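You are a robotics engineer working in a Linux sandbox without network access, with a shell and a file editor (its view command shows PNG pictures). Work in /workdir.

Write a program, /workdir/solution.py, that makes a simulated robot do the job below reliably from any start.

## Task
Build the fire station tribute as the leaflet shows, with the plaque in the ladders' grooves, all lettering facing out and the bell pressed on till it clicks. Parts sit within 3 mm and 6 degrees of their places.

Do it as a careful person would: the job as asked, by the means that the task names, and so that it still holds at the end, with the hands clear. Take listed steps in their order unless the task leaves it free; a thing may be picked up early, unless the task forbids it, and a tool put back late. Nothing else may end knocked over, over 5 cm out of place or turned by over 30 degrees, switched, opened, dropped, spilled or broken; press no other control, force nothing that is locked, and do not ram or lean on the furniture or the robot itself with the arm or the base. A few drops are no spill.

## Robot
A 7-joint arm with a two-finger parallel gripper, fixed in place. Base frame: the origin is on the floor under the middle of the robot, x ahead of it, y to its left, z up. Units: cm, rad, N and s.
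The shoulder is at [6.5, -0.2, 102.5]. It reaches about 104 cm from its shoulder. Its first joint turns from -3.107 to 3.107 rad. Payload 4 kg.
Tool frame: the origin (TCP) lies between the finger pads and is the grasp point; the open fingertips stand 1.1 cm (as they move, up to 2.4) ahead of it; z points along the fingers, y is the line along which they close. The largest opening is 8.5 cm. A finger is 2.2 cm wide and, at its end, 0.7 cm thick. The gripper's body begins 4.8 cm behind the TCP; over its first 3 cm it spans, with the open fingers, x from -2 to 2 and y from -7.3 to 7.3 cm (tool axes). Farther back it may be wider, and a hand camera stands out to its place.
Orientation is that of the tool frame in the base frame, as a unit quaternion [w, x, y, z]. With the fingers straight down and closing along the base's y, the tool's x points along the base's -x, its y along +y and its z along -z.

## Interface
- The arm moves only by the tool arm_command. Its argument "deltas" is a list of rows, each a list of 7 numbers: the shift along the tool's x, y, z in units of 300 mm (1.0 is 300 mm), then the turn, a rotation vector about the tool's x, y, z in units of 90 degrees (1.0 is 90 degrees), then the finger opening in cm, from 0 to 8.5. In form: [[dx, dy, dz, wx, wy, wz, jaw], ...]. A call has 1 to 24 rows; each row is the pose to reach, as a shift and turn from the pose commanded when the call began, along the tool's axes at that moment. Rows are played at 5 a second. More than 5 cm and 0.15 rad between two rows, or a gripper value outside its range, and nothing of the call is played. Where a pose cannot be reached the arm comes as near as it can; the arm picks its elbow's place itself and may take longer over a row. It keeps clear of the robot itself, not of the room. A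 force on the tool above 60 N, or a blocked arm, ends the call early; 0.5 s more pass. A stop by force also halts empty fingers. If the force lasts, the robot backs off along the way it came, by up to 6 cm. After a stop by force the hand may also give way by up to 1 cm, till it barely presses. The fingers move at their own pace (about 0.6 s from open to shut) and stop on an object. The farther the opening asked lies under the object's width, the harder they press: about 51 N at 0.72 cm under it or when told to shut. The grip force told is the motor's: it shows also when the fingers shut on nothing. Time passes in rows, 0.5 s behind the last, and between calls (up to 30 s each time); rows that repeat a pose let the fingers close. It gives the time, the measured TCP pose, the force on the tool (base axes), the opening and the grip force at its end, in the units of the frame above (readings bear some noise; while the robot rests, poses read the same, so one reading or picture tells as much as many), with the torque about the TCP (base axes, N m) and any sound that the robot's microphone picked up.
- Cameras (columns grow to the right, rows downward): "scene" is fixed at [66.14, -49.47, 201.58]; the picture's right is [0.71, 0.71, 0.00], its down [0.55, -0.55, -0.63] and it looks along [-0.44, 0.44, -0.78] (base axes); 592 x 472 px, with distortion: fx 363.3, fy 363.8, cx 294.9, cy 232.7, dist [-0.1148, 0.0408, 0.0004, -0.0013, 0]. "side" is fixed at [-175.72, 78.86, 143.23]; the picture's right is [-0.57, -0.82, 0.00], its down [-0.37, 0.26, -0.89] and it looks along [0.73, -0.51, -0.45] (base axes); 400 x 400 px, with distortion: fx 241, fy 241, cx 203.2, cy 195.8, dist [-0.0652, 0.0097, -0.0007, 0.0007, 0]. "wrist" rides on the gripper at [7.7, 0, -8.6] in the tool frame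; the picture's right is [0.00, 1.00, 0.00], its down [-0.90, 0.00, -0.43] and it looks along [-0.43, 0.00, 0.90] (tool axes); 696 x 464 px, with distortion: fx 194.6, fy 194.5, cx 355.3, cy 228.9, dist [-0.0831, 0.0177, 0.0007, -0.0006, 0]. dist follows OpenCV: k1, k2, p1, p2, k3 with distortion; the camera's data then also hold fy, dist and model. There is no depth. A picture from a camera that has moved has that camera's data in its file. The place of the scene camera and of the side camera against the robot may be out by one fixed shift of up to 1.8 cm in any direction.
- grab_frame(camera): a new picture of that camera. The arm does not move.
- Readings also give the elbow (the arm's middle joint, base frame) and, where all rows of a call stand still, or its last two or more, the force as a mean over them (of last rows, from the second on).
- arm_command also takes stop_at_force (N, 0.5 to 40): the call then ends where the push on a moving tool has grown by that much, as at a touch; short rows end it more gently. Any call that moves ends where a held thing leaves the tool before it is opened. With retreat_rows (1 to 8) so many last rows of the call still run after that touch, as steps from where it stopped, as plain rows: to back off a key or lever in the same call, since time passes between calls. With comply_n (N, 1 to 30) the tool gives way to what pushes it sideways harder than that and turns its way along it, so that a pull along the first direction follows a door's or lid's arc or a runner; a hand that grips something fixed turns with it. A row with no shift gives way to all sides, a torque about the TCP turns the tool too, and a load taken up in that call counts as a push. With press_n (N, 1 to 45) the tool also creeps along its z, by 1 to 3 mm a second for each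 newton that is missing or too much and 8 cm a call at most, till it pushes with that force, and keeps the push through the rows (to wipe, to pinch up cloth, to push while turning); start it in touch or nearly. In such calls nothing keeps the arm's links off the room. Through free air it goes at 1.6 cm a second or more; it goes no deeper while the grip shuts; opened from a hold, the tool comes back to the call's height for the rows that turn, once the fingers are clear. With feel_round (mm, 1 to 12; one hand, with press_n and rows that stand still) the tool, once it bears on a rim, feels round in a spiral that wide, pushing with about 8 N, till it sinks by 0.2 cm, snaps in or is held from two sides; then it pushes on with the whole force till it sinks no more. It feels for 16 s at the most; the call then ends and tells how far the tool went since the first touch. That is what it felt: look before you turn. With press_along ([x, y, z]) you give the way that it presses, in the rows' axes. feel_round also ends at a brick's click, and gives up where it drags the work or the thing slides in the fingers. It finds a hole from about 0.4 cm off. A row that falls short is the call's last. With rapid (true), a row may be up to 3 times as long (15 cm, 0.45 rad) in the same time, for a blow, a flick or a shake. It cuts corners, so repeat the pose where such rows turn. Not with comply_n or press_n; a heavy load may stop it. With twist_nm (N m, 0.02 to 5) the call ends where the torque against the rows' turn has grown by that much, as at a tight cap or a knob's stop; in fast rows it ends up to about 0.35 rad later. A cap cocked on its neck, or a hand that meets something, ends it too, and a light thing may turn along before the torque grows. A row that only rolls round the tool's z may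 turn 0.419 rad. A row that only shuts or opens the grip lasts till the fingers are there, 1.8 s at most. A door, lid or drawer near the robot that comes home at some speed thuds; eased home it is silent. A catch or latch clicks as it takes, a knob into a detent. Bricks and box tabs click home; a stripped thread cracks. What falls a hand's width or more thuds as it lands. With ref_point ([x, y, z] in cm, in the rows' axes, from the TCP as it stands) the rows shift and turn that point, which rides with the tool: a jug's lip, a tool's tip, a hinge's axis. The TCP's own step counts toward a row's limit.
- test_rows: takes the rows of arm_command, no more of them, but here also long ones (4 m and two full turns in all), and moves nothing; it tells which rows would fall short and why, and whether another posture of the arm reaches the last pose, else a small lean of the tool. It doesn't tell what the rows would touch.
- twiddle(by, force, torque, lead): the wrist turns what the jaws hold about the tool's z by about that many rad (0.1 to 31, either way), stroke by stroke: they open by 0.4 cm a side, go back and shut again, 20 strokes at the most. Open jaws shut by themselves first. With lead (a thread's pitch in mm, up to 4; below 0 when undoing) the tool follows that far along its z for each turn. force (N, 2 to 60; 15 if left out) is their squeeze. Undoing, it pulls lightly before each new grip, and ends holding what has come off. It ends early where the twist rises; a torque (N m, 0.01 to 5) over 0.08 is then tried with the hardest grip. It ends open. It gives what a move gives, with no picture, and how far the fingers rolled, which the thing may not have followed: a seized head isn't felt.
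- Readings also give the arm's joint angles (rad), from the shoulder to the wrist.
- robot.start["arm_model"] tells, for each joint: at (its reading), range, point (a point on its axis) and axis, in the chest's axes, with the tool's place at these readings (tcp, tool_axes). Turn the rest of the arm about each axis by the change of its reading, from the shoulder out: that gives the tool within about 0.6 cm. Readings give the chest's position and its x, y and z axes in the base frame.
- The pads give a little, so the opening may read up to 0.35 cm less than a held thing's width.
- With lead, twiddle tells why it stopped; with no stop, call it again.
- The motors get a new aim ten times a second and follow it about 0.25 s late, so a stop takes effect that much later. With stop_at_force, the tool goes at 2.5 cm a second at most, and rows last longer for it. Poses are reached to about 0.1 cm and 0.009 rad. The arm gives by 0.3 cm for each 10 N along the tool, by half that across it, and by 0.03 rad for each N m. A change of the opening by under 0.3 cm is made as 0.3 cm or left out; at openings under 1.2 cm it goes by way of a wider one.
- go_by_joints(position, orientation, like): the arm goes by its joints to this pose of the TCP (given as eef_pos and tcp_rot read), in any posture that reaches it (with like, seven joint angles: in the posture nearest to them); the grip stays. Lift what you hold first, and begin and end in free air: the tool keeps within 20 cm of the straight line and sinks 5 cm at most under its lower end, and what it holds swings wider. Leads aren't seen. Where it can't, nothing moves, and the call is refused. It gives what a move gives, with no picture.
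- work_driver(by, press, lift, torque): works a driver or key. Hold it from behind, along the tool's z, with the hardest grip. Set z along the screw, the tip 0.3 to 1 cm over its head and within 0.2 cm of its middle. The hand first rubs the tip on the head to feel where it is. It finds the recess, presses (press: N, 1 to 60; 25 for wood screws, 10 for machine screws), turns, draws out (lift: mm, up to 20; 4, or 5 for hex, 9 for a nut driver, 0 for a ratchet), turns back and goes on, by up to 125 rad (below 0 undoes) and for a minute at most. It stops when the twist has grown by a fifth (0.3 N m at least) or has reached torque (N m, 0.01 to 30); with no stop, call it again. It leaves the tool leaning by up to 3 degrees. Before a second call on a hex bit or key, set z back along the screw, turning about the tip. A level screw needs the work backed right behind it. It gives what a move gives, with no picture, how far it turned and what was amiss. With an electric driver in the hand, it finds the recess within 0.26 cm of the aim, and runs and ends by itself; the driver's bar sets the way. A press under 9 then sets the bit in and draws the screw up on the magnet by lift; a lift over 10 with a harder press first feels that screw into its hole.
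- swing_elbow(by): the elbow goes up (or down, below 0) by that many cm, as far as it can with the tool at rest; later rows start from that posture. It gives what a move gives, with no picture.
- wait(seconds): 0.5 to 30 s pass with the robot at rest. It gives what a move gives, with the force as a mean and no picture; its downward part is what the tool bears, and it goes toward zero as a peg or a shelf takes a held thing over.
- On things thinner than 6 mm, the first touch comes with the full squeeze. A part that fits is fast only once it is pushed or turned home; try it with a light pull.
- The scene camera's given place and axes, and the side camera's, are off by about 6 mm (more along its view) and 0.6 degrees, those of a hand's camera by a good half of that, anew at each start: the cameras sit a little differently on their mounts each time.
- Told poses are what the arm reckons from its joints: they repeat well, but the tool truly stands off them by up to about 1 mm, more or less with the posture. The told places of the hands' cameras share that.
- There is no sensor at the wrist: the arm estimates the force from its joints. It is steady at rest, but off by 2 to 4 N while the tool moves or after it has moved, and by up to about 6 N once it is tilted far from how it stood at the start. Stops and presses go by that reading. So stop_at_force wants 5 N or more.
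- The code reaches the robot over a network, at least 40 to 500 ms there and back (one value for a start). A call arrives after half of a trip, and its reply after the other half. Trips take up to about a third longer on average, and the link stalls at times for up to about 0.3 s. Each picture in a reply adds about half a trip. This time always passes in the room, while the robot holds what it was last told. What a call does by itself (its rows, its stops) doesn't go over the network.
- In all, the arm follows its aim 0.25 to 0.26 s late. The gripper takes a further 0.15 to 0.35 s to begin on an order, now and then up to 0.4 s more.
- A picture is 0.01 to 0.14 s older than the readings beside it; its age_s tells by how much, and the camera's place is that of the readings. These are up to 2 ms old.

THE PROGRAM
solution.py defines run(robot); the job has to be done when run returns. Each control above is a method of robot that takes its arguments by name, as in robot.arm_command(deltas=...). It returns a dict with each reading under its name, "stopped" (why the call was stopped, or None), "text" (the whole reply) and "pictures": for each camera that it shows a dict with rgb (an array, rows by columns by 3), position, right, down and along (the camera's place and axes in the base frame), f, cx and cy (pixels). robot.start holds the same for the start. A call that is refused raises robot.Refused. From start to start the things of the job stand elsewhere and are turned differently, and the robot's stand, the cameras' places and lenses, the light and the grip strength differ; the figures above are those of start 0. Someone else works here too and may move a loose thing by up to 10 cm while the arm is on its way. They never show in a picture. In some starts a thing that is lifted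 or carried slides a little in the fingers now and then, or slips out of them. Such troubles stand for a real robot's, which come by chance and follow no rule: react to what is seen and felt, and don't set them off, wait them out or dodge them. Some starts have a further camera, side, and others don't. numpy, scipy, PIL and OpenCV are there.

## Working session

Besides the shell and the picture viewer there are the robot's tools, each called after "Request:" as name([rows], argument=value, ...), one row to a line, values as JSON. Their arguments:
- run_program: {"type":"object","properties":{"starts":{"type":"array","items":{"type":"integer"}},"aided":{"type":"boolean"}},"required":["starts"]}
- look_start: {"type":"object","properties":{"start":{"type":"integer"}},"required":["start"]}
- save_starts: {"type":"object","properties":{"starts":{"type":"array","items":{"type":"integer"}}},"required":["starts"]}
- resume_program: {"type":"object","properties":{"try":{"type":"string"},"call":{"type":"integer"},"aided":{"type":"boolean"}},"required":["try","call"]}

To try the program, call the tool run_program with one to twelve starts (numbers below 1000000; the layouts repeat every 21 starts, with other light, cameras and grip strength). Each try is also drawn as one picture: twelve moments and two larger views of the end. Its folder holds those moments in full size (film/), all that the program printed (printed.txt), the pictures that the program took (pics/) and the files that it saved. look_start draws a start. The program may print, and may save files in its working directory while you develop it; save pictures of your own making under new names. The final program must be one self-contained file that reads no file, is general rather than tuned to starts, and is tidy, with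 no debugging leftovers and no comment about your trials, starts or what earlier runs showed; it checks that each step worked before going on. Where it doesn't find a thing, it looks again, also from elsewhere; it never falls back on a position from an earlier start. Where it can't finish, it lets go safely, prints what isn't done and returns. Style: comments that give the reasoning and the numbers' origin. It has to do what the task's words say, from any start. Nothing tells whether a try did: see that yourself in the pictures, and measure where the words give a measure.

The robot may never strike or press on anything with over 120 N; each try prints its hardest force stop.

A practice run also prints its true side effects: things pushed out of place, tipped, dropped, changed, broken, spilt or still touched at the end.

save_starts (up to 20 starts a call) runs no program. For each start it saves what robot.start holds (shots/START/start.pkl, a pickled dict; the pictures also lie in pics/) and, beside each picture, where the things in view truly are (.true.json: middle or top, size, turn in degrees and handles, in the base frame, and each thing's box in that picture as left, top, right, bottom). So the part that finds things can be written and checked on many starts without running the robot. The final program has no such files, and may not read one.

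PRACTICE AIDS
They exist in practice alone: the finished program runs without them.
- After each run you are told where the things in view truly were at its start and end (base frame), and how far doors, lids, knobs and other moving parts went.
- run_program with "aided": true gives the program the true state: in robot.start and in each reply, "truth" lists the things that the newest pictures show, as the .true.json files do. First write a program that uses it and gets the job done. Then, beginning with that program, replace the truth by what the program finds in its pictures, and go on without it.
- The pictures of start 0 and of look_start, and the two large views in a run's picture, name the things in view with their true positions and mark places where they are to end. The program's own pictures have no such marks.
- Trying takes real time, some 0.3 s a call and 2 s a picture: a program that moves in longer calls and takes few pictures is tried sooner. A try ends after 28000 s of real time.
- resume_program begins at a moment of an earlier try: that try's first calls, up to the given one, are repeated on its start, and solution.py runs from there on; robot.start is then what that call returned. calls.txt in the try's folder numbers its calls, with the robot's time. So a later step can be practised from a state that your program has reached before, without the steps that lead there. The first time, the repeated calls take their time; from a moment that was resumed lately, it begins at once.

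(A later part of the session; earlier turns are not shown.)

View /workdir/pics/tmp.png

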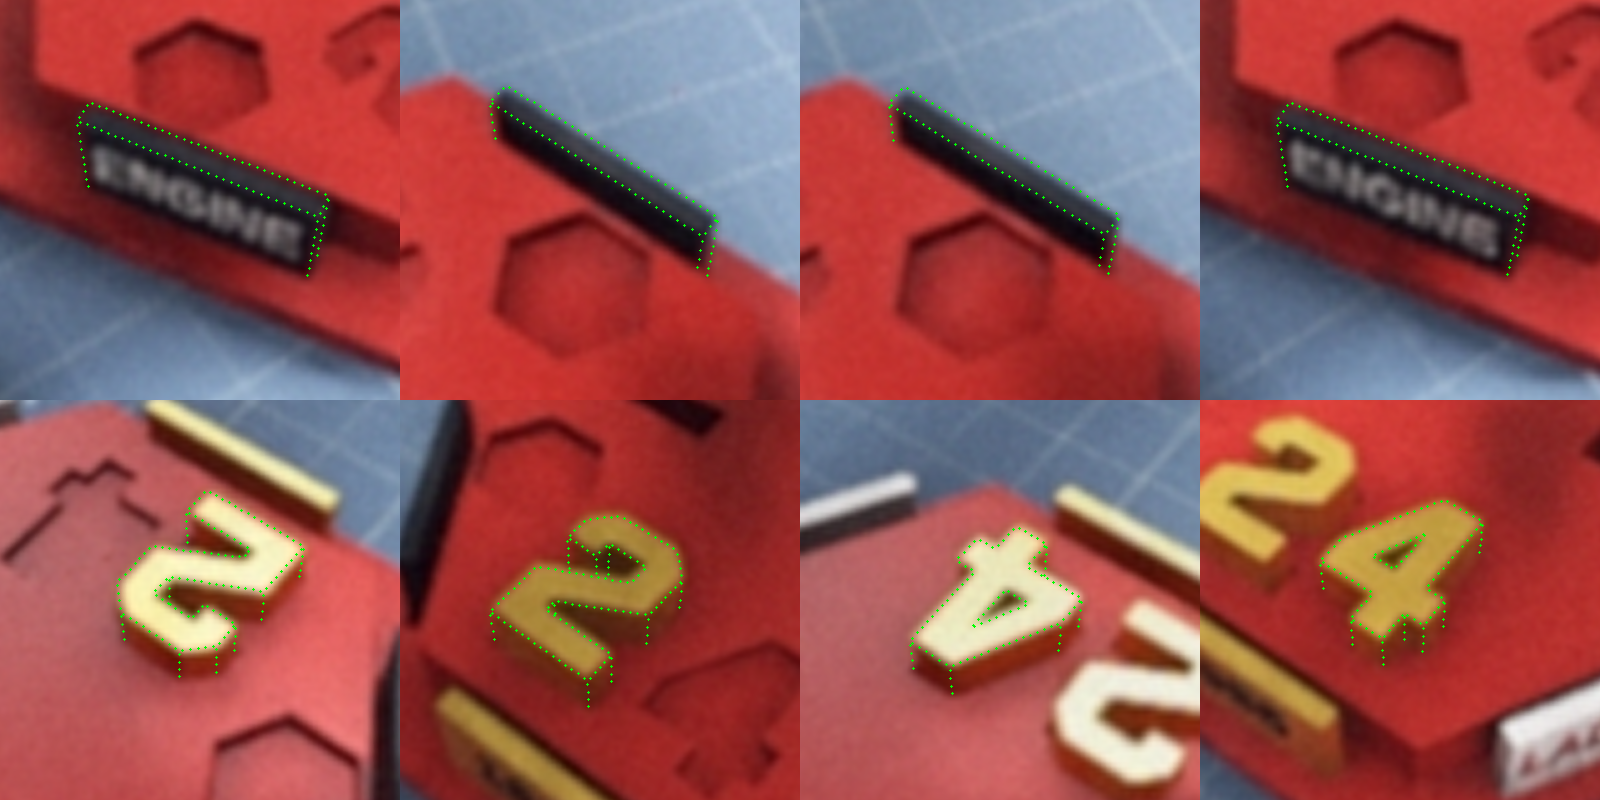

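```bash
cd /workdir && ls && wc -l src/*.py && cat src/a_geom.py src/b_view.py
```

```text
ba.py
cal0.pkl
cal6.pkl
dev.py
exp1.py
exp2.py
exp3.py
exp4.py
explib.py
mk.sh
pics
q.py
rec.py
replay.py
runs
shots
solution.py
src
start0
t1.py
t10.py
t11.py
t12.py
t2.py
t3.py
t4.py
t5.py
t6.py
t7.py
t8.py
t9.py
tab.py
truth.py
vis.py
  227 src/a_geom.py
  158 src/b_view.py
  136 src/c_parts.py
   46 src/d_hand.py
  162 src/e_arm.py
   94 src/f_base.py
  182 src/g_find.py
  197 src/h_bench.py
  191 src/i_plan.py
  252 src/j_work.py
 1645 total
from functools import cached_property, lru_cache
from itertools import product

import cv2
import numpy as np
from scipy.spatial import ConvexHull
from scipy.spatial.transform import Rotation

# ---------------------------------------------------------------------------------------------
# Poses are 4 x 4 matrices.  Lengths are in cm, and angles in degrees unless they are called rad.
# ---------------------------------------------------------------------------------------------

UP = np.array([0.0, 0.0, 1.0])


def shift(x=0.0, y=0.0, z=0.0):
    pose = np.eye(4)
    pose[:3, 3] = x, y, z
    return pose


def spin(rotvec):
    pose = np.eye(4)
    pose[:3, :3] = Rotation.from_rotvec(np.radians(rotvec)).as_matrix()
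    return pose


def rot_x(angle):
    return spin([angle, 0, 0])


def rot_y(angle):
    return spin([0, angle, 0])


def rot_z(angle):
    return spin([0, 0, angle])


def inv(pose):
    return np.linalg.inv(pose)


def apply(pose, points):
    return np.asarray(points, float) @ pose[:3, :3].T + pose[:3, 3]


def step_pose(six):
    """The pose for a shift and a rotation vector."""
    return shift(*six[:3]) @ spin(six[3:])


def pose_step(pose):
    """The shift and rotation vector of a pose."""
    return np.r_[pose[:3, 3], np.degrees(Rotation.from_matrix(pose[:3, :3]).as_rotvec())]


def wrap(angle):
    return (angle + 180) % 360 - 180


def heading(vector):
    return np.degrees(np.arctan2(vector[1], vector[0]))


def norm(vectors):
    return np.linalg.norm(vectors, axis=-1)


def unit(vectors):
    return vectors / np.maximum(norm(vectors), 1e-12)[..., None]


# ---------------------------------------------------------------------------------------------
# Shapes
# ---------------------------------------------------------------------------------------------

class Shape:
    """A solid as flat faces, with the edges that a camera may see and convex blocks round it.

    An edge row holds its two ends and the normals of the two faces that meet there.  A crease
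    shows from every side; any other edge only where it lies on the outline.  A block is given
    by its corners.
    """

    def __init__(self, faces=(), edges=(), crease=(), blocks=()):
        self.faces = [np.asarray(face, float) for face in faces]
        self.edges = np.asarray(edges, float).reshape(-1, 4, 3)
        self.crease = np.asarray(crease, bool)
        self.blocks = list(blocks)

    def __add__(self, other):
        return Shape(self.faces + other.faces, np.r_[self.edges, other.edges],
                     np.r_[self.crease, other.crease], self.blocks + other.blocks)

    def at(self, pose):
        edges = self.edges @ pose[:3, :3].T
        edges[:, :2] += pose[:3, 3]
        return Shape([apply(pose, face) for face in self.faces], edges, self.crease,
                     [apply(pose, block) for block in self.blocks])

    @cached_property
    def triangles(self):
        return np.array([t for face in self.faces for t in triangulate(face)]).reshape(-1, 3, 3)

    @cached_property
    def corners(self):
        return np.concatenate(self.blocks)

    @cached_property
    def planes(self):
        """The blocks' face planes in one table, and the row where each block begins."""
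        tables = [np.unique(ConvexHull(block).equations.round(4), axis=0) for block in self.blocks]
        return np.concatenate(tables), np.cumsum([0] + [len(t) for t in tables[:-1]])

    def outside(self, points):
        """How far, at least, each point lies outside; below 0 inside."""
        planes, starts = self.planes
        heights = planes[:, :3] @ points.T + planes[:, 3:]
        return np.maximum.reduceat(heights, starts).min(0)

    @lru_cache(None)
    def skin(self, spacing):
        """Points all over the surface, edges and corners among them."""
        points = []
        for a, b, c in self.triangles:
            count = int(np.ceil(max(norm(b - a), norm(c - b), norm(a - c)) / spacing))
            i, j = np.triu_indices(count + 1)
            points.append(a + np.outer(i, b - a) / count + np.outer(count - j, c - a) / count)
        points = np.concatenate(points)
        # Of those that share a cell, the one farthest from the middle is kept.
        points = points[np.argsort(-norm(points - self.corners.mean(0)))]
        return points[np.unique(np.round(points / spacing), axis=0, return_index=True)[1]]


def triangulate(face):
    """Cuts a flat polygon into triangles by clipping its ears."""
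    normal = np.cross(face, np.roll(face, -1, 0)).sum(0) if len(face) > 4 else None
    corners, triangles = list(face), []
    while len(corners) > 3:
        for i in range(len(corners)):
            ear = np.array([corners[i - 2], corners[i - 1], corners[i]])
            if normal is None:
                break
            sides = np.roll(ear, -1, 0) - ear
            inside = np.cross(sides, np.array(corners)[:, None] - ear) @ normal > 1e-9
            if np.cross(sides[0], sides[1]) @ normal > 0 and not inside.all(1).any():
                break
        triangles.append(ear)
        del corners[i - 1]
    return triangles + [np.array(corners)]


def walls(outline):
    """The corners of an anticlockwise outline, the next corners and the outward normals."""
    a = np.c_[np.asarray(outline, float), np.zeros(len(outline))]
    b = np.roll(a, -1, 0)
    return a, b, unit(np.cross(b - a, UP))


def prism(outline, low, high):
    a, b, out = walls(outline)
    lo, hi = low * UP, high * UP
    faces, edges = [a + hi, (a + lo)[::-1]], []
    for i in range(len(a)):
        faces.append([a[i] + lo, b[i] + lo, b[i] + hi, a[i] + hi])
        edges += [[a[i] + hi, b[i] + hi, out[i], UP], [a[i] + lo, b[i] + lo, out[i], -UP],
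                  [a[i] + lo, a[i] + hi, out[i], out[i - 1]]]
    return Shape(faces, edges, [True] * len(edges), [np.r_[a + lo, a + hi]])


def rim(outline, height):
    """The upper edges of a pocket."""
    a, b, out = walls(outline)
    edges = [[a[i] + height * UP, b[i] + height * UP, -out[i], UP] for i in range(len(a))]
    return Shape([], edges, [True] * len(edges))


def rectangle(length, width, x=0.0, y=0.0):
    return np.array([[-1, -1], [1, -1], [1, 1], [-1, 1]]) * [length / 2, width / 2] + [x, y]


def polygon(radius, sides):
    angles = 2 * np.pi * np.arange(sides) / sides
    return radius * np.c_[np.cos(angles), np.sin(angles)]


def box(length, width, low, high, x=0.0, y=0.0):
    return prism(rectangle(length, width, x, y), low, high)


def lathe(profile, sides=16):
    """A turned solid from (radius, height) pairs, listed from the bottom up."""
    profile = np.array([(0, profile[0][1]), *profile, (0, profile[-1][1])], float)
    rings = [np.c_[polygon(r, sides), np.full(sides, z)] for r, z in profile]
    between = unit(np.c_[polygon(1, sides) + np.roll(polygon(1, sides), -1, 0), np.zeros(sides)])
    normals = [unit(between * dz - UP * dr) for dr, dz in np.diff(profile, axis=0)]
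    faces, edges, crease = [rings[1][::-1], rings[-2]], [], []
    for k in range(1, len(profile) - 1):
        # Where the profile bends by under 50 degrees, the shading hardly changes.
        sharp = normals[k - 1][0] @ normals[k][0] < np.cos(np.radians(50))
        for i in range(sides):
            j = (i + 1) % sides
            edges.append([rings[k][i], rings[k][j], normals[k - 1][i], normals[k][i]])
            crease.append(sharp)
            if k < len(profile) - 2:
                faces.append([rings[k][i], rings[k][j], rings[k + 1][j], rings[k + 1][i]])
                edges.append([rings[k][i], rings[k + 1][i], normals[k][i], normals[k][i - 1]])
                crease.append(False)
    blocks = [np.r_[low, high] for low, high in zip(rings, rings[1:]) if high[0, 2] > low[0, 2]]
    return Shape(faces, edges, crease, blocks)


def hidden(eye, points, triangles):
    """Which points have one of the triangles between them and the eye."""
    if not len(triangles) or not len(points):
        return np.zeros(len(points), bool)
    rays = points - eye
    a, b, c = (triangles - eye).transpose(1, 0, 2)
    volume = np.einsum("ij,ij->i", a, np.cross(b, c))
    keep = np.abs(volume) > 1e-9
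    a, b, c, volume = a[keep], b[keep], c[keep], volume[keep]
    # A ray is a blend of the three corner rays; it passes the triangle if no share is negative,
    # and ends behind it if they add up to more than one.  0.5 % spares a point its own faces.
    shares = [rays @ (np.cross(p, q).T / volume) for p, q in ((b, c), (c, a), (a, b))]
    through = (shares[0] >= 0) & (shares[1] >= 0) & (shares[2] >= 0)
    return (through & (sum(shares) > 1.005)).any(1)


# ---------------------------------------------------------------------------------------------
# Pictures, and fitting shapes to their edges
# ---------------------------------------------------------------------------------------------

# The hand camera in the tool frame, from the robot's description; calibration refines it.
MOUNT = np.eye(4)
MOUNT[:3] = np.c_[[0, 1, 0], unit(np.array([-0.9027, 0, -0.4303])),
                  unit(np.array([-0.4303, 0, 0.9027])), [7.7, 0, -8.6]]
NOTHING = np.zeros((0, 3, 3))


class View:
    """One picture with its camera's pose and lens."""

    def __init__(self, picture):
        axes = np.c_[picture["right"], picture["down"], picture["along"]]
        self.told = shift(*picture["position"])
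        self.told[:3, :3] = Rotation.from_matrix(axes).as_matrix()
        self.camera = self.told
        self.tool = self.told @ inv(MOUNT)
        self.focal = np.array([picture["f"], picture.get("fy", picture["f"])])
        self.centre = np.array([picture["cx"], picture["cy"]])
        self.dist = np.asarray(picture.get("dist", np.zeros(5)), float)
        self.rgb = np.asarray(picture["rgb"], np.float32)
        self.gap, self.fingers = None, NOTHING

    @property
    def eye(self):
        return self.camera[:3, 3]

    def project(self, points):
        local = (np.asarray(points, float) - self.eye) @ self.camera[:3, :3]
        depth = np.maximum(local[..., 2], 1e-3)
        x, y = (np.clip(local[..., i] / depth, -3, 3) for i in (0, 1))
        k1, k2, p1, p2, k3 = self.dist
        r2 = x * x + y * y
        gain = 1 + r2 * (k1 + r2 * (k2 + r2 * k3))
        bent = np.stack([x * gain + 2 * p1 * x * y + p2 * (r2 + 2 * x * x),
                         y * gain + 2 * p2 * x * y + p1 * (r2 + 2 * y * y)], -1)
        return bent * self.focal + self.centre

    def rays(self, pixels):
        lens = np.array([[self.focal[0], 0, self.centre[0]], [0, self.focal[1], self.centre[1]],
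                         [0, 0, 1]])
        flat = cv2.undistortPoints(np.array(pixels, float).reshape(-1, 1, 2), lens, self.dist)
        return np.c_[flat[:, 0], np.ones(len(flat))] @ self.camera[:3, :3].T

    def inside(self, pixels, margin=2):
        size = np.array(self.rgb.shape[1::-1])
        return ((pixels > margin) & (pixels < size - 1 - margin)).all(-1)

    def sample(self, pixels, image=None):
        """Values at a 2-D array of pixel places."""
        pixels = pixels.astype(np.float32)
        return cv2.remap(self.rgb if image is None else image, pixels[..., 0], pixels[..., 1],
                         cv2.INTER_CUBIC, borderMode=cv2.BORDER_REPLICATE)


def edge_points(view, shape, pose, blockers, spacing=2.0):
    """Points, some pixels apart, on the edges that the view shows: (points, directions)."""
    eye = apply(inv(pose), view.eye)
    a, b, n1, n2 = shape.edges.transpose(1, 0, 2)
    sight = unit(eye - (a + b) / 2)
    front1, front2 = (sight * n1).sum(1) > 0, (sight * n2).sum(1) > 0
    shown = np.where(shape.crease, front1 | front2, front1 != front2)
    a, b = a[shown], b[shown]
    length = norm(view.project(apply(pose, a)) - view.project(apply(pose, b)))
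    count = np.clip(np.round(length / spacing), 1, 60).astype(int)
    owner = np.repeat(np.arange(len(a)), count)
    share = (np.arange(len(owner)) - (np.cumsum(count) - count)[owner] + 0.5) / count[owner]
    points = a[owner] + (b - a)[owner] * share[:, None]
    world = apply(pose, points)
    seen = (view.inside(view.project(world), 6) & ~hidden(eye, points, shape.triangles)
            & ~hidden(view.eye, world, np.r_[blockers, view.fingers]))
    return points[seen], unit(b - a)[owner][seen]


PROFILE_STEP = 0.25


def edge_profiles(view, points, directions, reach):
    """The colour change across each edge point: (pixels, normals, offsets, strengths)."""
    pixels = view.project(points)
    along = unit(view.project(points + 0.01 * directions) - pixels)
    normals = along[:, ::-1] * [1, -1]
    offsets = np.arange(-reach - 0.75, reach + 0.76, PROFILE_STEP)
    line = pixels[:, None] + offsets[None, :, None] * normals[:, None]
    colours = sum(view.sample(line + side * along[:, None]) for side in (-0.9, 0, 0.9)) / 3
    change = colours[:, 6:] - colours[:, :-6]
    return pixels, normals, offsets[3:-3], norm(change) / 1.5


def edge_peaks(offsets, strengths, width):
    """The strongest change near each point: (offset in pixels, weight)."""
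    middle = strengths[:, 1:-1]
    peak = (middle >= strengths[:, :-2]) & (middle > strengths[:, 2:])
    score = middle * peak * np.exp(-0.5 * (offsets[1:-1] / width) ** 2)
    rows, best = np.arange(len(score)), score.argmax(1) + 1
    # The middle of the peak's upper half is steadier under grain than its top.
    height = strengths[rows, best]
    near = np.abs(offsets - offsets[best][:, None]) <= 1.0
    mass = np.maximum(strengths - 0.7 * height[:, None], 0) * near + 1e-9
    found = (mass * offsets).sum(1) / mass.sum(1)
    weight = height ** 2 / (height ** 2 + 12.0 ** 2) * (score.max(1) > 0)
    return found, weight


def adjust(sightings, poses_of, spread, widths, blockers=NOTHING):
    """Fits numbers x, each about 0 with the given spread, till shapes meet the pictures' edges.

    A sighting is a view and a shape; poses_of(x) gives the shape's pose for each.  Each round
    looks for edges within one of the widths (pixels).  Returns x and the share of edges met.
    """
    views, spread = [view for view, _ in sightings], np.maximum(spread, 1e-4)
    x, met = np.zeros(len(spread)), 0.0
    for width in widths:
        found = {}
        for i, ((view, shape), pose) in enumerate(zip(sightings, poses_of(x))):
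            points, directions = edge_points(view, shape, pose, blockers)
            if len(points):
                pixels, normals, offsets, strengths = edge_profiles(
                    view, apply(pose, points), directions @ pose[:3, :3].T, 2 * width + 1)
                offset, weight = edge_peaks(offsets, strengths, width)
                found[i] = points, pixels + normals * offset[:, None], normals, weight
        if not found:
            return x, 0.0

        def errors(x):
            poses = poses_of(x)
            return np.concatenate([((views[i].project(apply(poses[i], points)) - seen) * across)
                                   .sum(1) for i, (points, seen, across, _) in found.items()])

        weights = np.concatenate([entry[3] for entry in found.values()])
        error = errors(x)
        slopes = np.array([(errors(x + 1e-3 * e) - error) / 1e-3 for e in np.eye(len(x))]).T
        step = np.zeros(len(x))
        for _ in range(8):
            # Cauchy weights shed wrong edges; a right one is good to about a pixel.
            trust = weights / (1 + ((error + slopes @ step) / (0.35 * width)) ** 2)
            step = -np.linalg.solve(slopes.T @ (slopes * trust[:, None]) + np.diag(spread ** -2),
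                                    slopes.T @ (trust * error) + x / spread ** 2)
        x = x + step
        met = np.mean(weights * np.exp(-((error + slopes @ step) / 0.8) ** 2))
    return x, met


def fit(views, shape, pose, spread, widths=(3, 2, 1, 1), blockers=NOTHING, frame=None):
    """The pose refined by the views, and the share of edges met.

    The spread tells how far it may shift and turn in the frame: by default level, at the shape.
    """
    frame = shift(*pose[:3, 3]) if frame is None else frame
    local = inv(frame) @ pose
    x, met = adjust([(view, shape) for view in views],
                    lambda x: [frame @ step_pose(x) @ local] * len(views), spread, widths, blockers)
    return frame @ step_pose(x) @ local, met
```

```bash
cd /workdir && cat src/c_parts.py src/d_hand.py src/e_arm.py
```

```text
# ---------------------------------------------------------------------------------------------
# The kit.  Sizes were measured by fitting these shapes to close pictures of the parts.  A part's
# origin is the middle of its underside; x runs along it, and its lettering faces -y.  The
# base's frame has its origin on the board under the base's middle, and -y is the front.
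# ---------------------------------------------------------------------------------------------

TWO = [(-1.2, -1.7), (1.2, -1.7), (1.2, -1.0), (-0.4, -1.0), (-0.4, -0.75), (1.2, 0.12),
       (1.2, 1.2), (0.7, 1.7), (-0.7, 1.7), (-1.2, 1.2), (-1.2, 0.6), (-0.46, 0.6),
       (-0.46, 1.0), (0.48, 1.0), (0.48, 0.5), (-1.2, -0.33)]
FOUR = [(0.05, -1.7), (0.8, -1.7), (0.8, -1.0), (1.25, -1.0), (1.25, -0.3), (0.8, -0.3),
        (0.8, 1.7), (-0.15, 1.7), (-1.25, -0.3), (-1.25, -1.0), (0.05, -1.0)]
FOUR_EYE = [(-0.5, -0.3), (0.05, -0.3), (0.05, 0.8)]

PLATE = box(5, 0.5, 0, 3)
PLAQUE = box(6.1, 0.4, 0, 7.4)
BEAM = box(11.2, 1.8, 0, 1.4) + lathe([(0.25, 1.4), (0.25, 2.0)], 8)
BELL = lathe([(1.4, 0), (1.33, 0.25), (1.06, 0.6), (0.94, 1.0), (0.92, 1.5), (0.86, 2.0),
              (0.68, 2.3), (0.28, 2.62), (0.28, 2.75)])
BARREL = lathe([(1.3, 0), (1.3, 0.72), (0.87, 0.85), (0.87, 3.8), (1.22, 3.8), (1.22, 3.92),
                (0.87, 4.05), (0.69, 4.73), (0.25, 5.05), (0.25, 5.5)])
NOZZLE = lathe([(0.33, 0.87), (0.33, 1.1), (0.45, 1.1), (0.45, 1.47), (0.13, 1.62)], 8)
NOZZLES = sum((NOZZLE.at(shift(z=2.7) @ rot_z(a) @ rot_x(90)) for a in (0, 120, 240)), Shape())
# A ladder's groove lies between the two ribs, on its +x side.
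LADDER = (box(0.39, 1, 0, 9.6, x=-0.905)
          + prism([(0.4, -0.5), (1.1, -0.5), (1.1, -0.3), (0.76, -0.3), (0.76, 0.3), (1.1, 0.3),
                   (1.1, 0.5), (0.4, 0.5)], 0, 9.6))

TIER = 3.0                                      # the height of the base's upper face
BASE = prism(polygon(10, 6), 0, 1.2) + prism(polygon(8, 6), 1.2, TIER)
POCKETS = sum([rim(rectangle(5.145, 0.66, y=-7.57), 1.2).at(rot_z(a)) for a in (-60, 0, 60)]
              + [rim(rectangle(2.27, 1.08, x, 1.6), TIER) for x in (-3.9, 3.9)],
              rim(polygon(1.567, 6) + (-5.2, -1.8), TIER))
BOARD = box(76, 33, -0.9, 0)                    # the base stands 4 cm behind its middle


def holder(length, width, height):
    """A wooden stand; its part stands on the board, in a slot that leaves 5 mm walls."""
    return box(length, width, 0, height) + rim(rectangle(length - 1, width - 1), height)


def turns(step):
    return [rot_z(angle) for angle in range(0, 360, step)]


class Grip:
    """Two opposite faces to hold a part by.

    In the grip's frame the fingers close along y.  The pads can bear on the patch (x from, x to,
    z from, z to).  The fingers are aimed at one of the (x, z) spots, best at the first, and their
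    tips go past it by deepest at most.
    """

    def __init__(self, turn, width, patch, spots, cost=0.0, deepest=1.2):
        self.frame, self.width, self.cost, self.deepest = rot_z(turn), width, cost, deepest
        x, z = np.meshgrid(np.linspace(*patch[:2], 15), np.linspace(*patch[2:], 31))
        self.patch = apply(self.frame, np.c_[x.ravel(), np.zeros(x.size), z.ravel()])
        self.area = (patch[1] - patch[0]) * (patch[3] - patch[2])
        self.aims = [self.frame @ shift(x, 0, z) for x, z in spots]


class Part:
    """One part: its look, its place in the tribute, and what is known of it now.

    home is its seated pose in the base's frame and depth how far it goes down into its seat.
    twins are the turns that leave it the same, and rests the turns on which it lies firmly.
    """

    def __init__(self, name, shape, colour, home, depth, grips, twins=(np.eye(4),),
                 rests=(np.eye(4),), stand=None, lettered=False):
        self.name, self.shape, self.colour, self.stand = name, shape, colour, stand
        self.home, self.depth, self.grips = home, depth, grips
        self.twins, self.rests, self.lettered = list(twins), list(rests), lettered
        low, high = shape.corners.min(0), shape.corners.max(0)
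        self.middle, self.size = (low + high) / 2, high - low
        self.corners = box(*self.size[:2], low[2], high[2], *self.middle[:2]).corners
        self.core = 0.75 * shape.skin(0.5) + 0.25 * self.middle
        self.pose = None
        self.stand_pose = None
        self.face = None

    @property
    def centre(self):
        return apply(self.pose, self.middle)

    def turned(self, turn):
        """The turn, made about the part's middle."""
        return shift(*self.middle) @ turn @ shift(*-self.middle)

    def apart(self, a, b):
        """How far its corners lie apart in two poses, at most, twins counting as the same."""
        corners = apply(inv(a) @ b, self.corners)
        return min(norm(apply(twin, self.corners) - corners).max() for twin in self.twins)


PLATE_STAND, LADDER_STAND = holder(6.17, 1.67, 0.65), holder(3.33, 2.15, 1.2)
PLAQUE_STAND = holder(7.3, 1.52, 1.35)


def kit():
    """The parts in the order of the leaflet's steps, with the places that it shows."""
    flat = [rot_x(90), rot_x(-90)]
    plates = [Part(f"{colour} name plate", PLATE, colour, rot_z(side) @ shift(0, -7.57, 0.5), 0.7,
                   [Grip(0, 0.5, (-2.5, 2.5, 0, 3), [(0, 2.6)]),
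                    Grip(90, 5, (-0.25, 0.25, 0, 3), [(-0.7, 2.6), (0, 2.6), (0.7, 2.6)], 0.6)],
                   rests=flat, stand=PLATE_STAND, lettered=True)
              for colour, side in (("black", -60), ("gold", 0), ("white", 60))]
    two = Part("digit 2", prism(TWO, 0, 1.4), "gold", shift(-1.61, -4.2, 2.6), 0.4,
               [Grip(0, 3.4, (-0.7, 0.7, 0, 1.4), [(0, 1.05)]),
                Grip(90, 2.4, (-1.35, 0.85, 0, 1.4), [(-0.25, 1.05)], 0.5)],
               rests=[np.eye(4), rot_x(90), rot_y(90), rot_y(-90), rot_x(180)])
    four = Part("digit 4", prism(FOUR, 0, 1.4) + rim(FOUR_EYE, 1.4), "gold",
                shift(1.63, -4.2, 2.6), 0.4,
                [Grip(0, 3.4, (0.05, 0.8, 0, 1.4), [(0.42, 1.05)]),
                 Grip(90, 2.5, (-1, -0.3, 0, 1.4), [(-0.65, 1.05)], 0.5)],
                rests=[np.eye(4), rot_x(-90), rot_x(180)])
    hydrant = Part("hydrant", BARREL + NOZZLES, "gold", shift(-5.2, -1.8, 2.4), 0.6,
                   [Grip(turn, 2.44, (-0.3, 0.3, 3.7, 4), [(0, 3.85)], deepest=0.5)
                    for turn in range(0, 180, 15)], turns(120))
    ladders = [Part(f"{side} ladder", LADDER, "any", shift(x, 1.6, 1.6) @ rot_z(turn), 1.4,
                    [Grip(0, 1, (-1.1, 1.1, 0, 9.6), [(0, 8.8), (0, 7.2), (0, 5.8)]),
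                     Grip(90, 2.2, (-0.5, 0.5, 0, 9.6), [(0, 8.8), (0, 7.2), (0, 5.8)], 0.4)],
                    rests=flat, stand=LADDER_STAND)
               for side, x, turn in (("left", -3.9, 0), ("right", 3.9, 180))]
    plaque = Part("plaque", PLAQUE, "black", shift(0, 1.6, TIER), 8.2,
                  [Grip(0, 0.4, (-3, 3, 0, 7.4), [(0, 6.4), (0, 5), (0, 3.8)]),
                   Grip(90, 6.1, (-0.2, 0.2, 0, 7.4), [(0, 6.4), (0, 5)], 1)],
                  rests=flat, stand=PLAQUE_STAND, lettered=True)
    beam = Part("beam", BEAM, "red", shift(0, 1.6, 10.6), 0.6,
                [Grip(0, 1.8, (-5.6, 5.6, 0, 1.4), [(0, 1), (-2.2, 1), (2.2, 1)])],
                turns(180))
    bell = Part("bell", BELL, "gold", shift(0, 1.6, 12.0), 0.6,
                [Grip(turn, 1.86, (-0.3, 0.3, 1, 1.8), [(0, 1.4)], deepest=0.5)
                 for turn in range(0, 180, 15)], turns(15))
    return [*plates, two, four, hydrant, *ladders, plaque, beam, bell]


# ---------------------------------------------------------------------------------------------
# The gripper, in the tool frame: from its description and its outline in the hand camera
# ---------------------------------------------------------------------------------------------

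OPEN = 8.5


def tip_ahead(gap):
    """The fingers swing on 5.75 cm links, so their tips come forward as they close."""
    return np.sqrt(5.75 ** 2 - (gap / 2 - 0.57) ** 2) - 3.3


def slab(outline, half):
    """A convex (y, z) outline, drawn out along x."""
    outline = np.array(outline, float)
    return prism(outline[ConvexHull(outline).vertices], -half, half).at(rot_z(90) @ rot_x(90))


@lru_cache(None)
def pads(gap):
    y, tip = gap / 2, tip_ahead(gap)
    pad = slab([(y, tip), (y + 0.7, tip), (y + 0.7, tip - 3.75), (y, tip - 3.75)], 1.1)
    return pad + pad.at(rot_z(180))


@lru_cache(None)
def links(gap):
    y, tip = gap / 2, tip_ahead(gap)
    finger = (slab([(y + 0.7, tip - 1.5), (y + 1.3, tip - 2), (y + 3.15, tip - 4.9),
                    (y + 2.9, tip - 5.6), (y + 0.2, tip - 4.9), (y + 0.2, tip - 3.8)], 1.35)
              + slab([(y + 0.2, tip - 4.2), (y + 1.3, tip - 4.2), (1.9, -8), (0.7, -8)], 1.95)
              + slab([(y + 2, tip - 5), (y + 3.15, tip - 5), (6.9, -8.5), (3, -8.5)], 1.35))
    return finger + finger.at(rot_z(180)) + box(4, 4.4, -8, -4.8) + box(7.5, 5, -8.5, -7.8)


# What lies behind the fingers: the wrist, and a generous box round the camera and its bracket.
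WRIST = lathe([(5, -34), (5, -8.5)], 10) + box(9, 6, -14, -7.3, x=6)


@lru_cache(None)
def hand_points(gap):
    """Points on the hand, and for each how far a thing could reach in between it and the next."""
    skins = pads(gap).skin(0.25), links(gap).skin(0.6), WRIST.skin(1.5)
    return np.concatenate(skins), np.repeat([0, 0.25, 0.7], [len(skin) for skin in skins])


# ---------------------------------------------------------------------------------------------
# The arm
# ---------------------------------------------------------------------------------------------

SHOULDER = np.array([6.0, 0.0, 102.5])
UPPER_ARM, FOREARM, HAND = 42.2, 31.5, 31.0     # from the joint places in the arm's model
HALF_STEP = np.array([0.07] * 3 + [0.33] * 3)    # poses are reached to 0.1 cm and 0.009 rad
DOWN = rot_x(180)                               # fingers down, camera on the +x side


def upright(x, y, z, yaw):
    return shift(x, y, z) @ rot_z(yaw) @ DOWN


def bearing(pose):
    """The direction in which the wrist lies from the shoulder."""
    return heading(apply(pose, [0, 0, -HAND]) - SHOULDER)


def unfold(pose):
    """A tool pose as (x, y, z, lean about x, lean about y, roll).

    The roll is counted from the arm's own direction, as the last joint counts it, so a straight
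    line between two such rows never passes that joint's stop.
    """
    axis = np.cross(-UP, pose[:3, 2])
    lean = unit(axis) * np.degrees(np.arctan2(norm(axis), -pose[2, 2]))
    roll = wrap(heading((spin(-lean) @ pose)[:3, 0]) - bearing(pose))
    return np.r_[pose[:3, 3], lean[:2], roll]


def fold(row):
    pose = shift(*row[:3]) @ spin([row[3], row[4], 0])
    return pose @ rot_z(row[5] + bearing(pose @ DOWN)) @ DOWN


def within_reach(pose, spare=1.0):
    """Whether the arm, with its elbow up, can take this pose with its joints off their stops.

    Plans keep something spare, so that the corrections made on the spot stay within reach.
    """
    wrist = apply(pose, [0, 0, -HAND]) - SHOULDER
    span = norm(wrist)
    if not 27 + spare < span < UPPER_ARM + FOREARM - 0.1 - 0.35 * spare:
        return False
    dip = np.arccos((span ** 2 + FOREARM ** 2 - UPPER_ARM ** 2) / (2 * span * FOREARM))
    along = wrist / span
    forearm = (np.cos(dip) * along - np.sin(dip) * unit(UP - along * along[2])) @ pose[:3, :3]
    # The sixth joint stops at 117 degrees and is singular at 0; the seventh stops at 175.
    bend = np.degrees(np.arccos(forearm[2]))
    roll, last = unfold(pose)[5], heading(forearm)
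    return (15 + 5 * spare < bend < 115 - 3 * spare and abs(last - roll) < 75 - 5 * spare
            and max(abs(roll), abs(last)) < 170 - 8 * spare)


def drawn_in(pose):
    """The nearest pose within reach, found by moving in or out and by leaning less; or None."""
    row, inward = unfold(pose), unit(SHOULDER[:2] - pose[:2, 3])
    changes = sorted(product(np.arange(-12, 30, 0.75), (1, 0.7, 0.4, 0)),
                     key=lambda change: abs(change[0]) + 8 * (1 - change[1]))
    options = (fold(np.r_[row[:2] + pull * inward, row[2], share * row[3:5], row[5]])
               for pull, share in changes)
    return next(filter(within_reach, options), None)


def distance(a, b):
    """How far two poses are apart: (cm, degrees)."""
    step = pose_step(inv(a) @ b)
    return norm(step[:3]), norm(step[3:])


def between(a, b, stride=4.0, turn=7.0):
    """Poses from behind a up to b, with no step over the stride or the turn."""
    first, last = unfold(a), unfold(b)
    count = max(1, int(np.ceil(distance(a, b)[0] / stride)))
    while True:
        poses = [fold(first + (last - first) * k / count) for k in range(count + 1)]
        widest = max(distance(p, q)[1] for p, q in zip(poses, poses[1:]))
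        if widest <= turn:
            return poses[1:]
        count = max(count + 1, int(count * widest / turn))


class Arm:
    """The robot's calls, in absolute poses."""

    def __init__(self, robot):
        self.robot = robot
        self.jaw = OPEN
        self.fix = np.eye(4)
        self.note(robot.start)
        self.aim = self.pose

    def note(self, reply):
        w, x, y, z = reply["tcp_rot"]
        self.pose = self.fix @ shift(*reply["eef_pos"]) @ spin(
            Rotation.from_quat([x, y, z, w]).as_rotvec(degrees=True))
        self.gap = reply["finger_gap"]
        self.force = np.array(reply["force"], float)
        self.joints = np.degrees(reply["joint angles"])
        self.stopped = reply.get("stopped")
        self.heard = str(reply.get("heard") or "")

    def picture(self):
        """A hand picture.  Its camera pose is finer than the readings, which are tied to it."""
        view = View(self.robot.grab_frame(camera="wrist")["pictures"]["wrist"])
        change = view.tool @ inv(self.pose)
        self.fix, self.pose, self.aim = change @ self.fix, view.tool, change @ self.aim
        view.gap = round(min(max(self.gap, 0), OPEN), 1)
        view.fingers = apply(view.tool, (pads(view.gap) + links(view.gap)).triangles)
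        return view

    def play(self, poses, loaded=False, **options):
        """One call.  Rows count from the pose last commanded, which the robot doesn't tell."""
        back = inv(self.aim)
        rows = [[*(pose_step(back @ pose) / ([30] * 3 + [90] * 3)), self.jaw] for pose in poses]
        self.note(self.robot.arm_command(deltas=np.array(rows).tolist(), **options))
        self.aim = poses[-1]
        error = pose_step(inv(self.aim) @ self.pose)
        short = not loaded and (norm(error[:3]) > 1 or norm(error[3:]) > 4)
        if self.stopped or short or "press_n" in options:
            self.aim = self.pose
        elif not loaded:
            # A free tool ends within half a motor step of the command; any more is our error.
            self.aim = self.aim @ step_pose(error - np.clip(error, -HALF_STEP, HALF_STEP))
        return not self.stopped and not short

    def move(self, *goals, stride=4.0, **options):
        """Goes through the poses; False if one is None, or the arm was stopped or fell short."""
        if any(goal is None for goal in goals):
            return False
        poses = []
        for goal in goals:
            # The arm follows a row late; a repeated row keeps it from cutting the corner.
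            poses += between(poses[-1] if poses else self.aim, goal, stride) + [goal]
        calls = np.array_split(poses + [goals[-1]], 1 + len(poses) // 22)
        return all(self.play([*call, call[-1]], **options) for call in calls)

    def square_up(self, height):
        """Takes the plain posture, elbow up and wrist unwound, that within_reach is made for."""
        self.move(shift(z=max(0, height - self.aim[2, 3])) @ self.aim)
        facing = bearing(self.pose)
        for radius, turn, rise in product((45, 38, 52), (0, 25, -25), (0, 8)):
            spot = apply(rot_z(facing + turn), [radius, 0, 0]) + SHOULDER
            goal = upright(*spot[:2], height + rise, facing + turn)
            try:
                self.note(self.robot.go_by_joints(
                    position=goal[:3, 3].tolist(),
                    orientation=np.roll(Rotation.from_matrix(goal[:3, :3]).as_quat(), 1).tolist(),
                    like=np.radians([facing + turn, 15, 0, 85, 0, 80, 0]).tolist()))
            except self.robot.Refused:
                continue
            self.aim = self.pose
            if np.abs(self.joints[[2, 4]]).max() < 45:
                return True
        return False

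    def grip(self, jaw):
        self.jaw = float(np.clip(jaw, 0, OPEN))
        self.play([self.aim] * 3)
```

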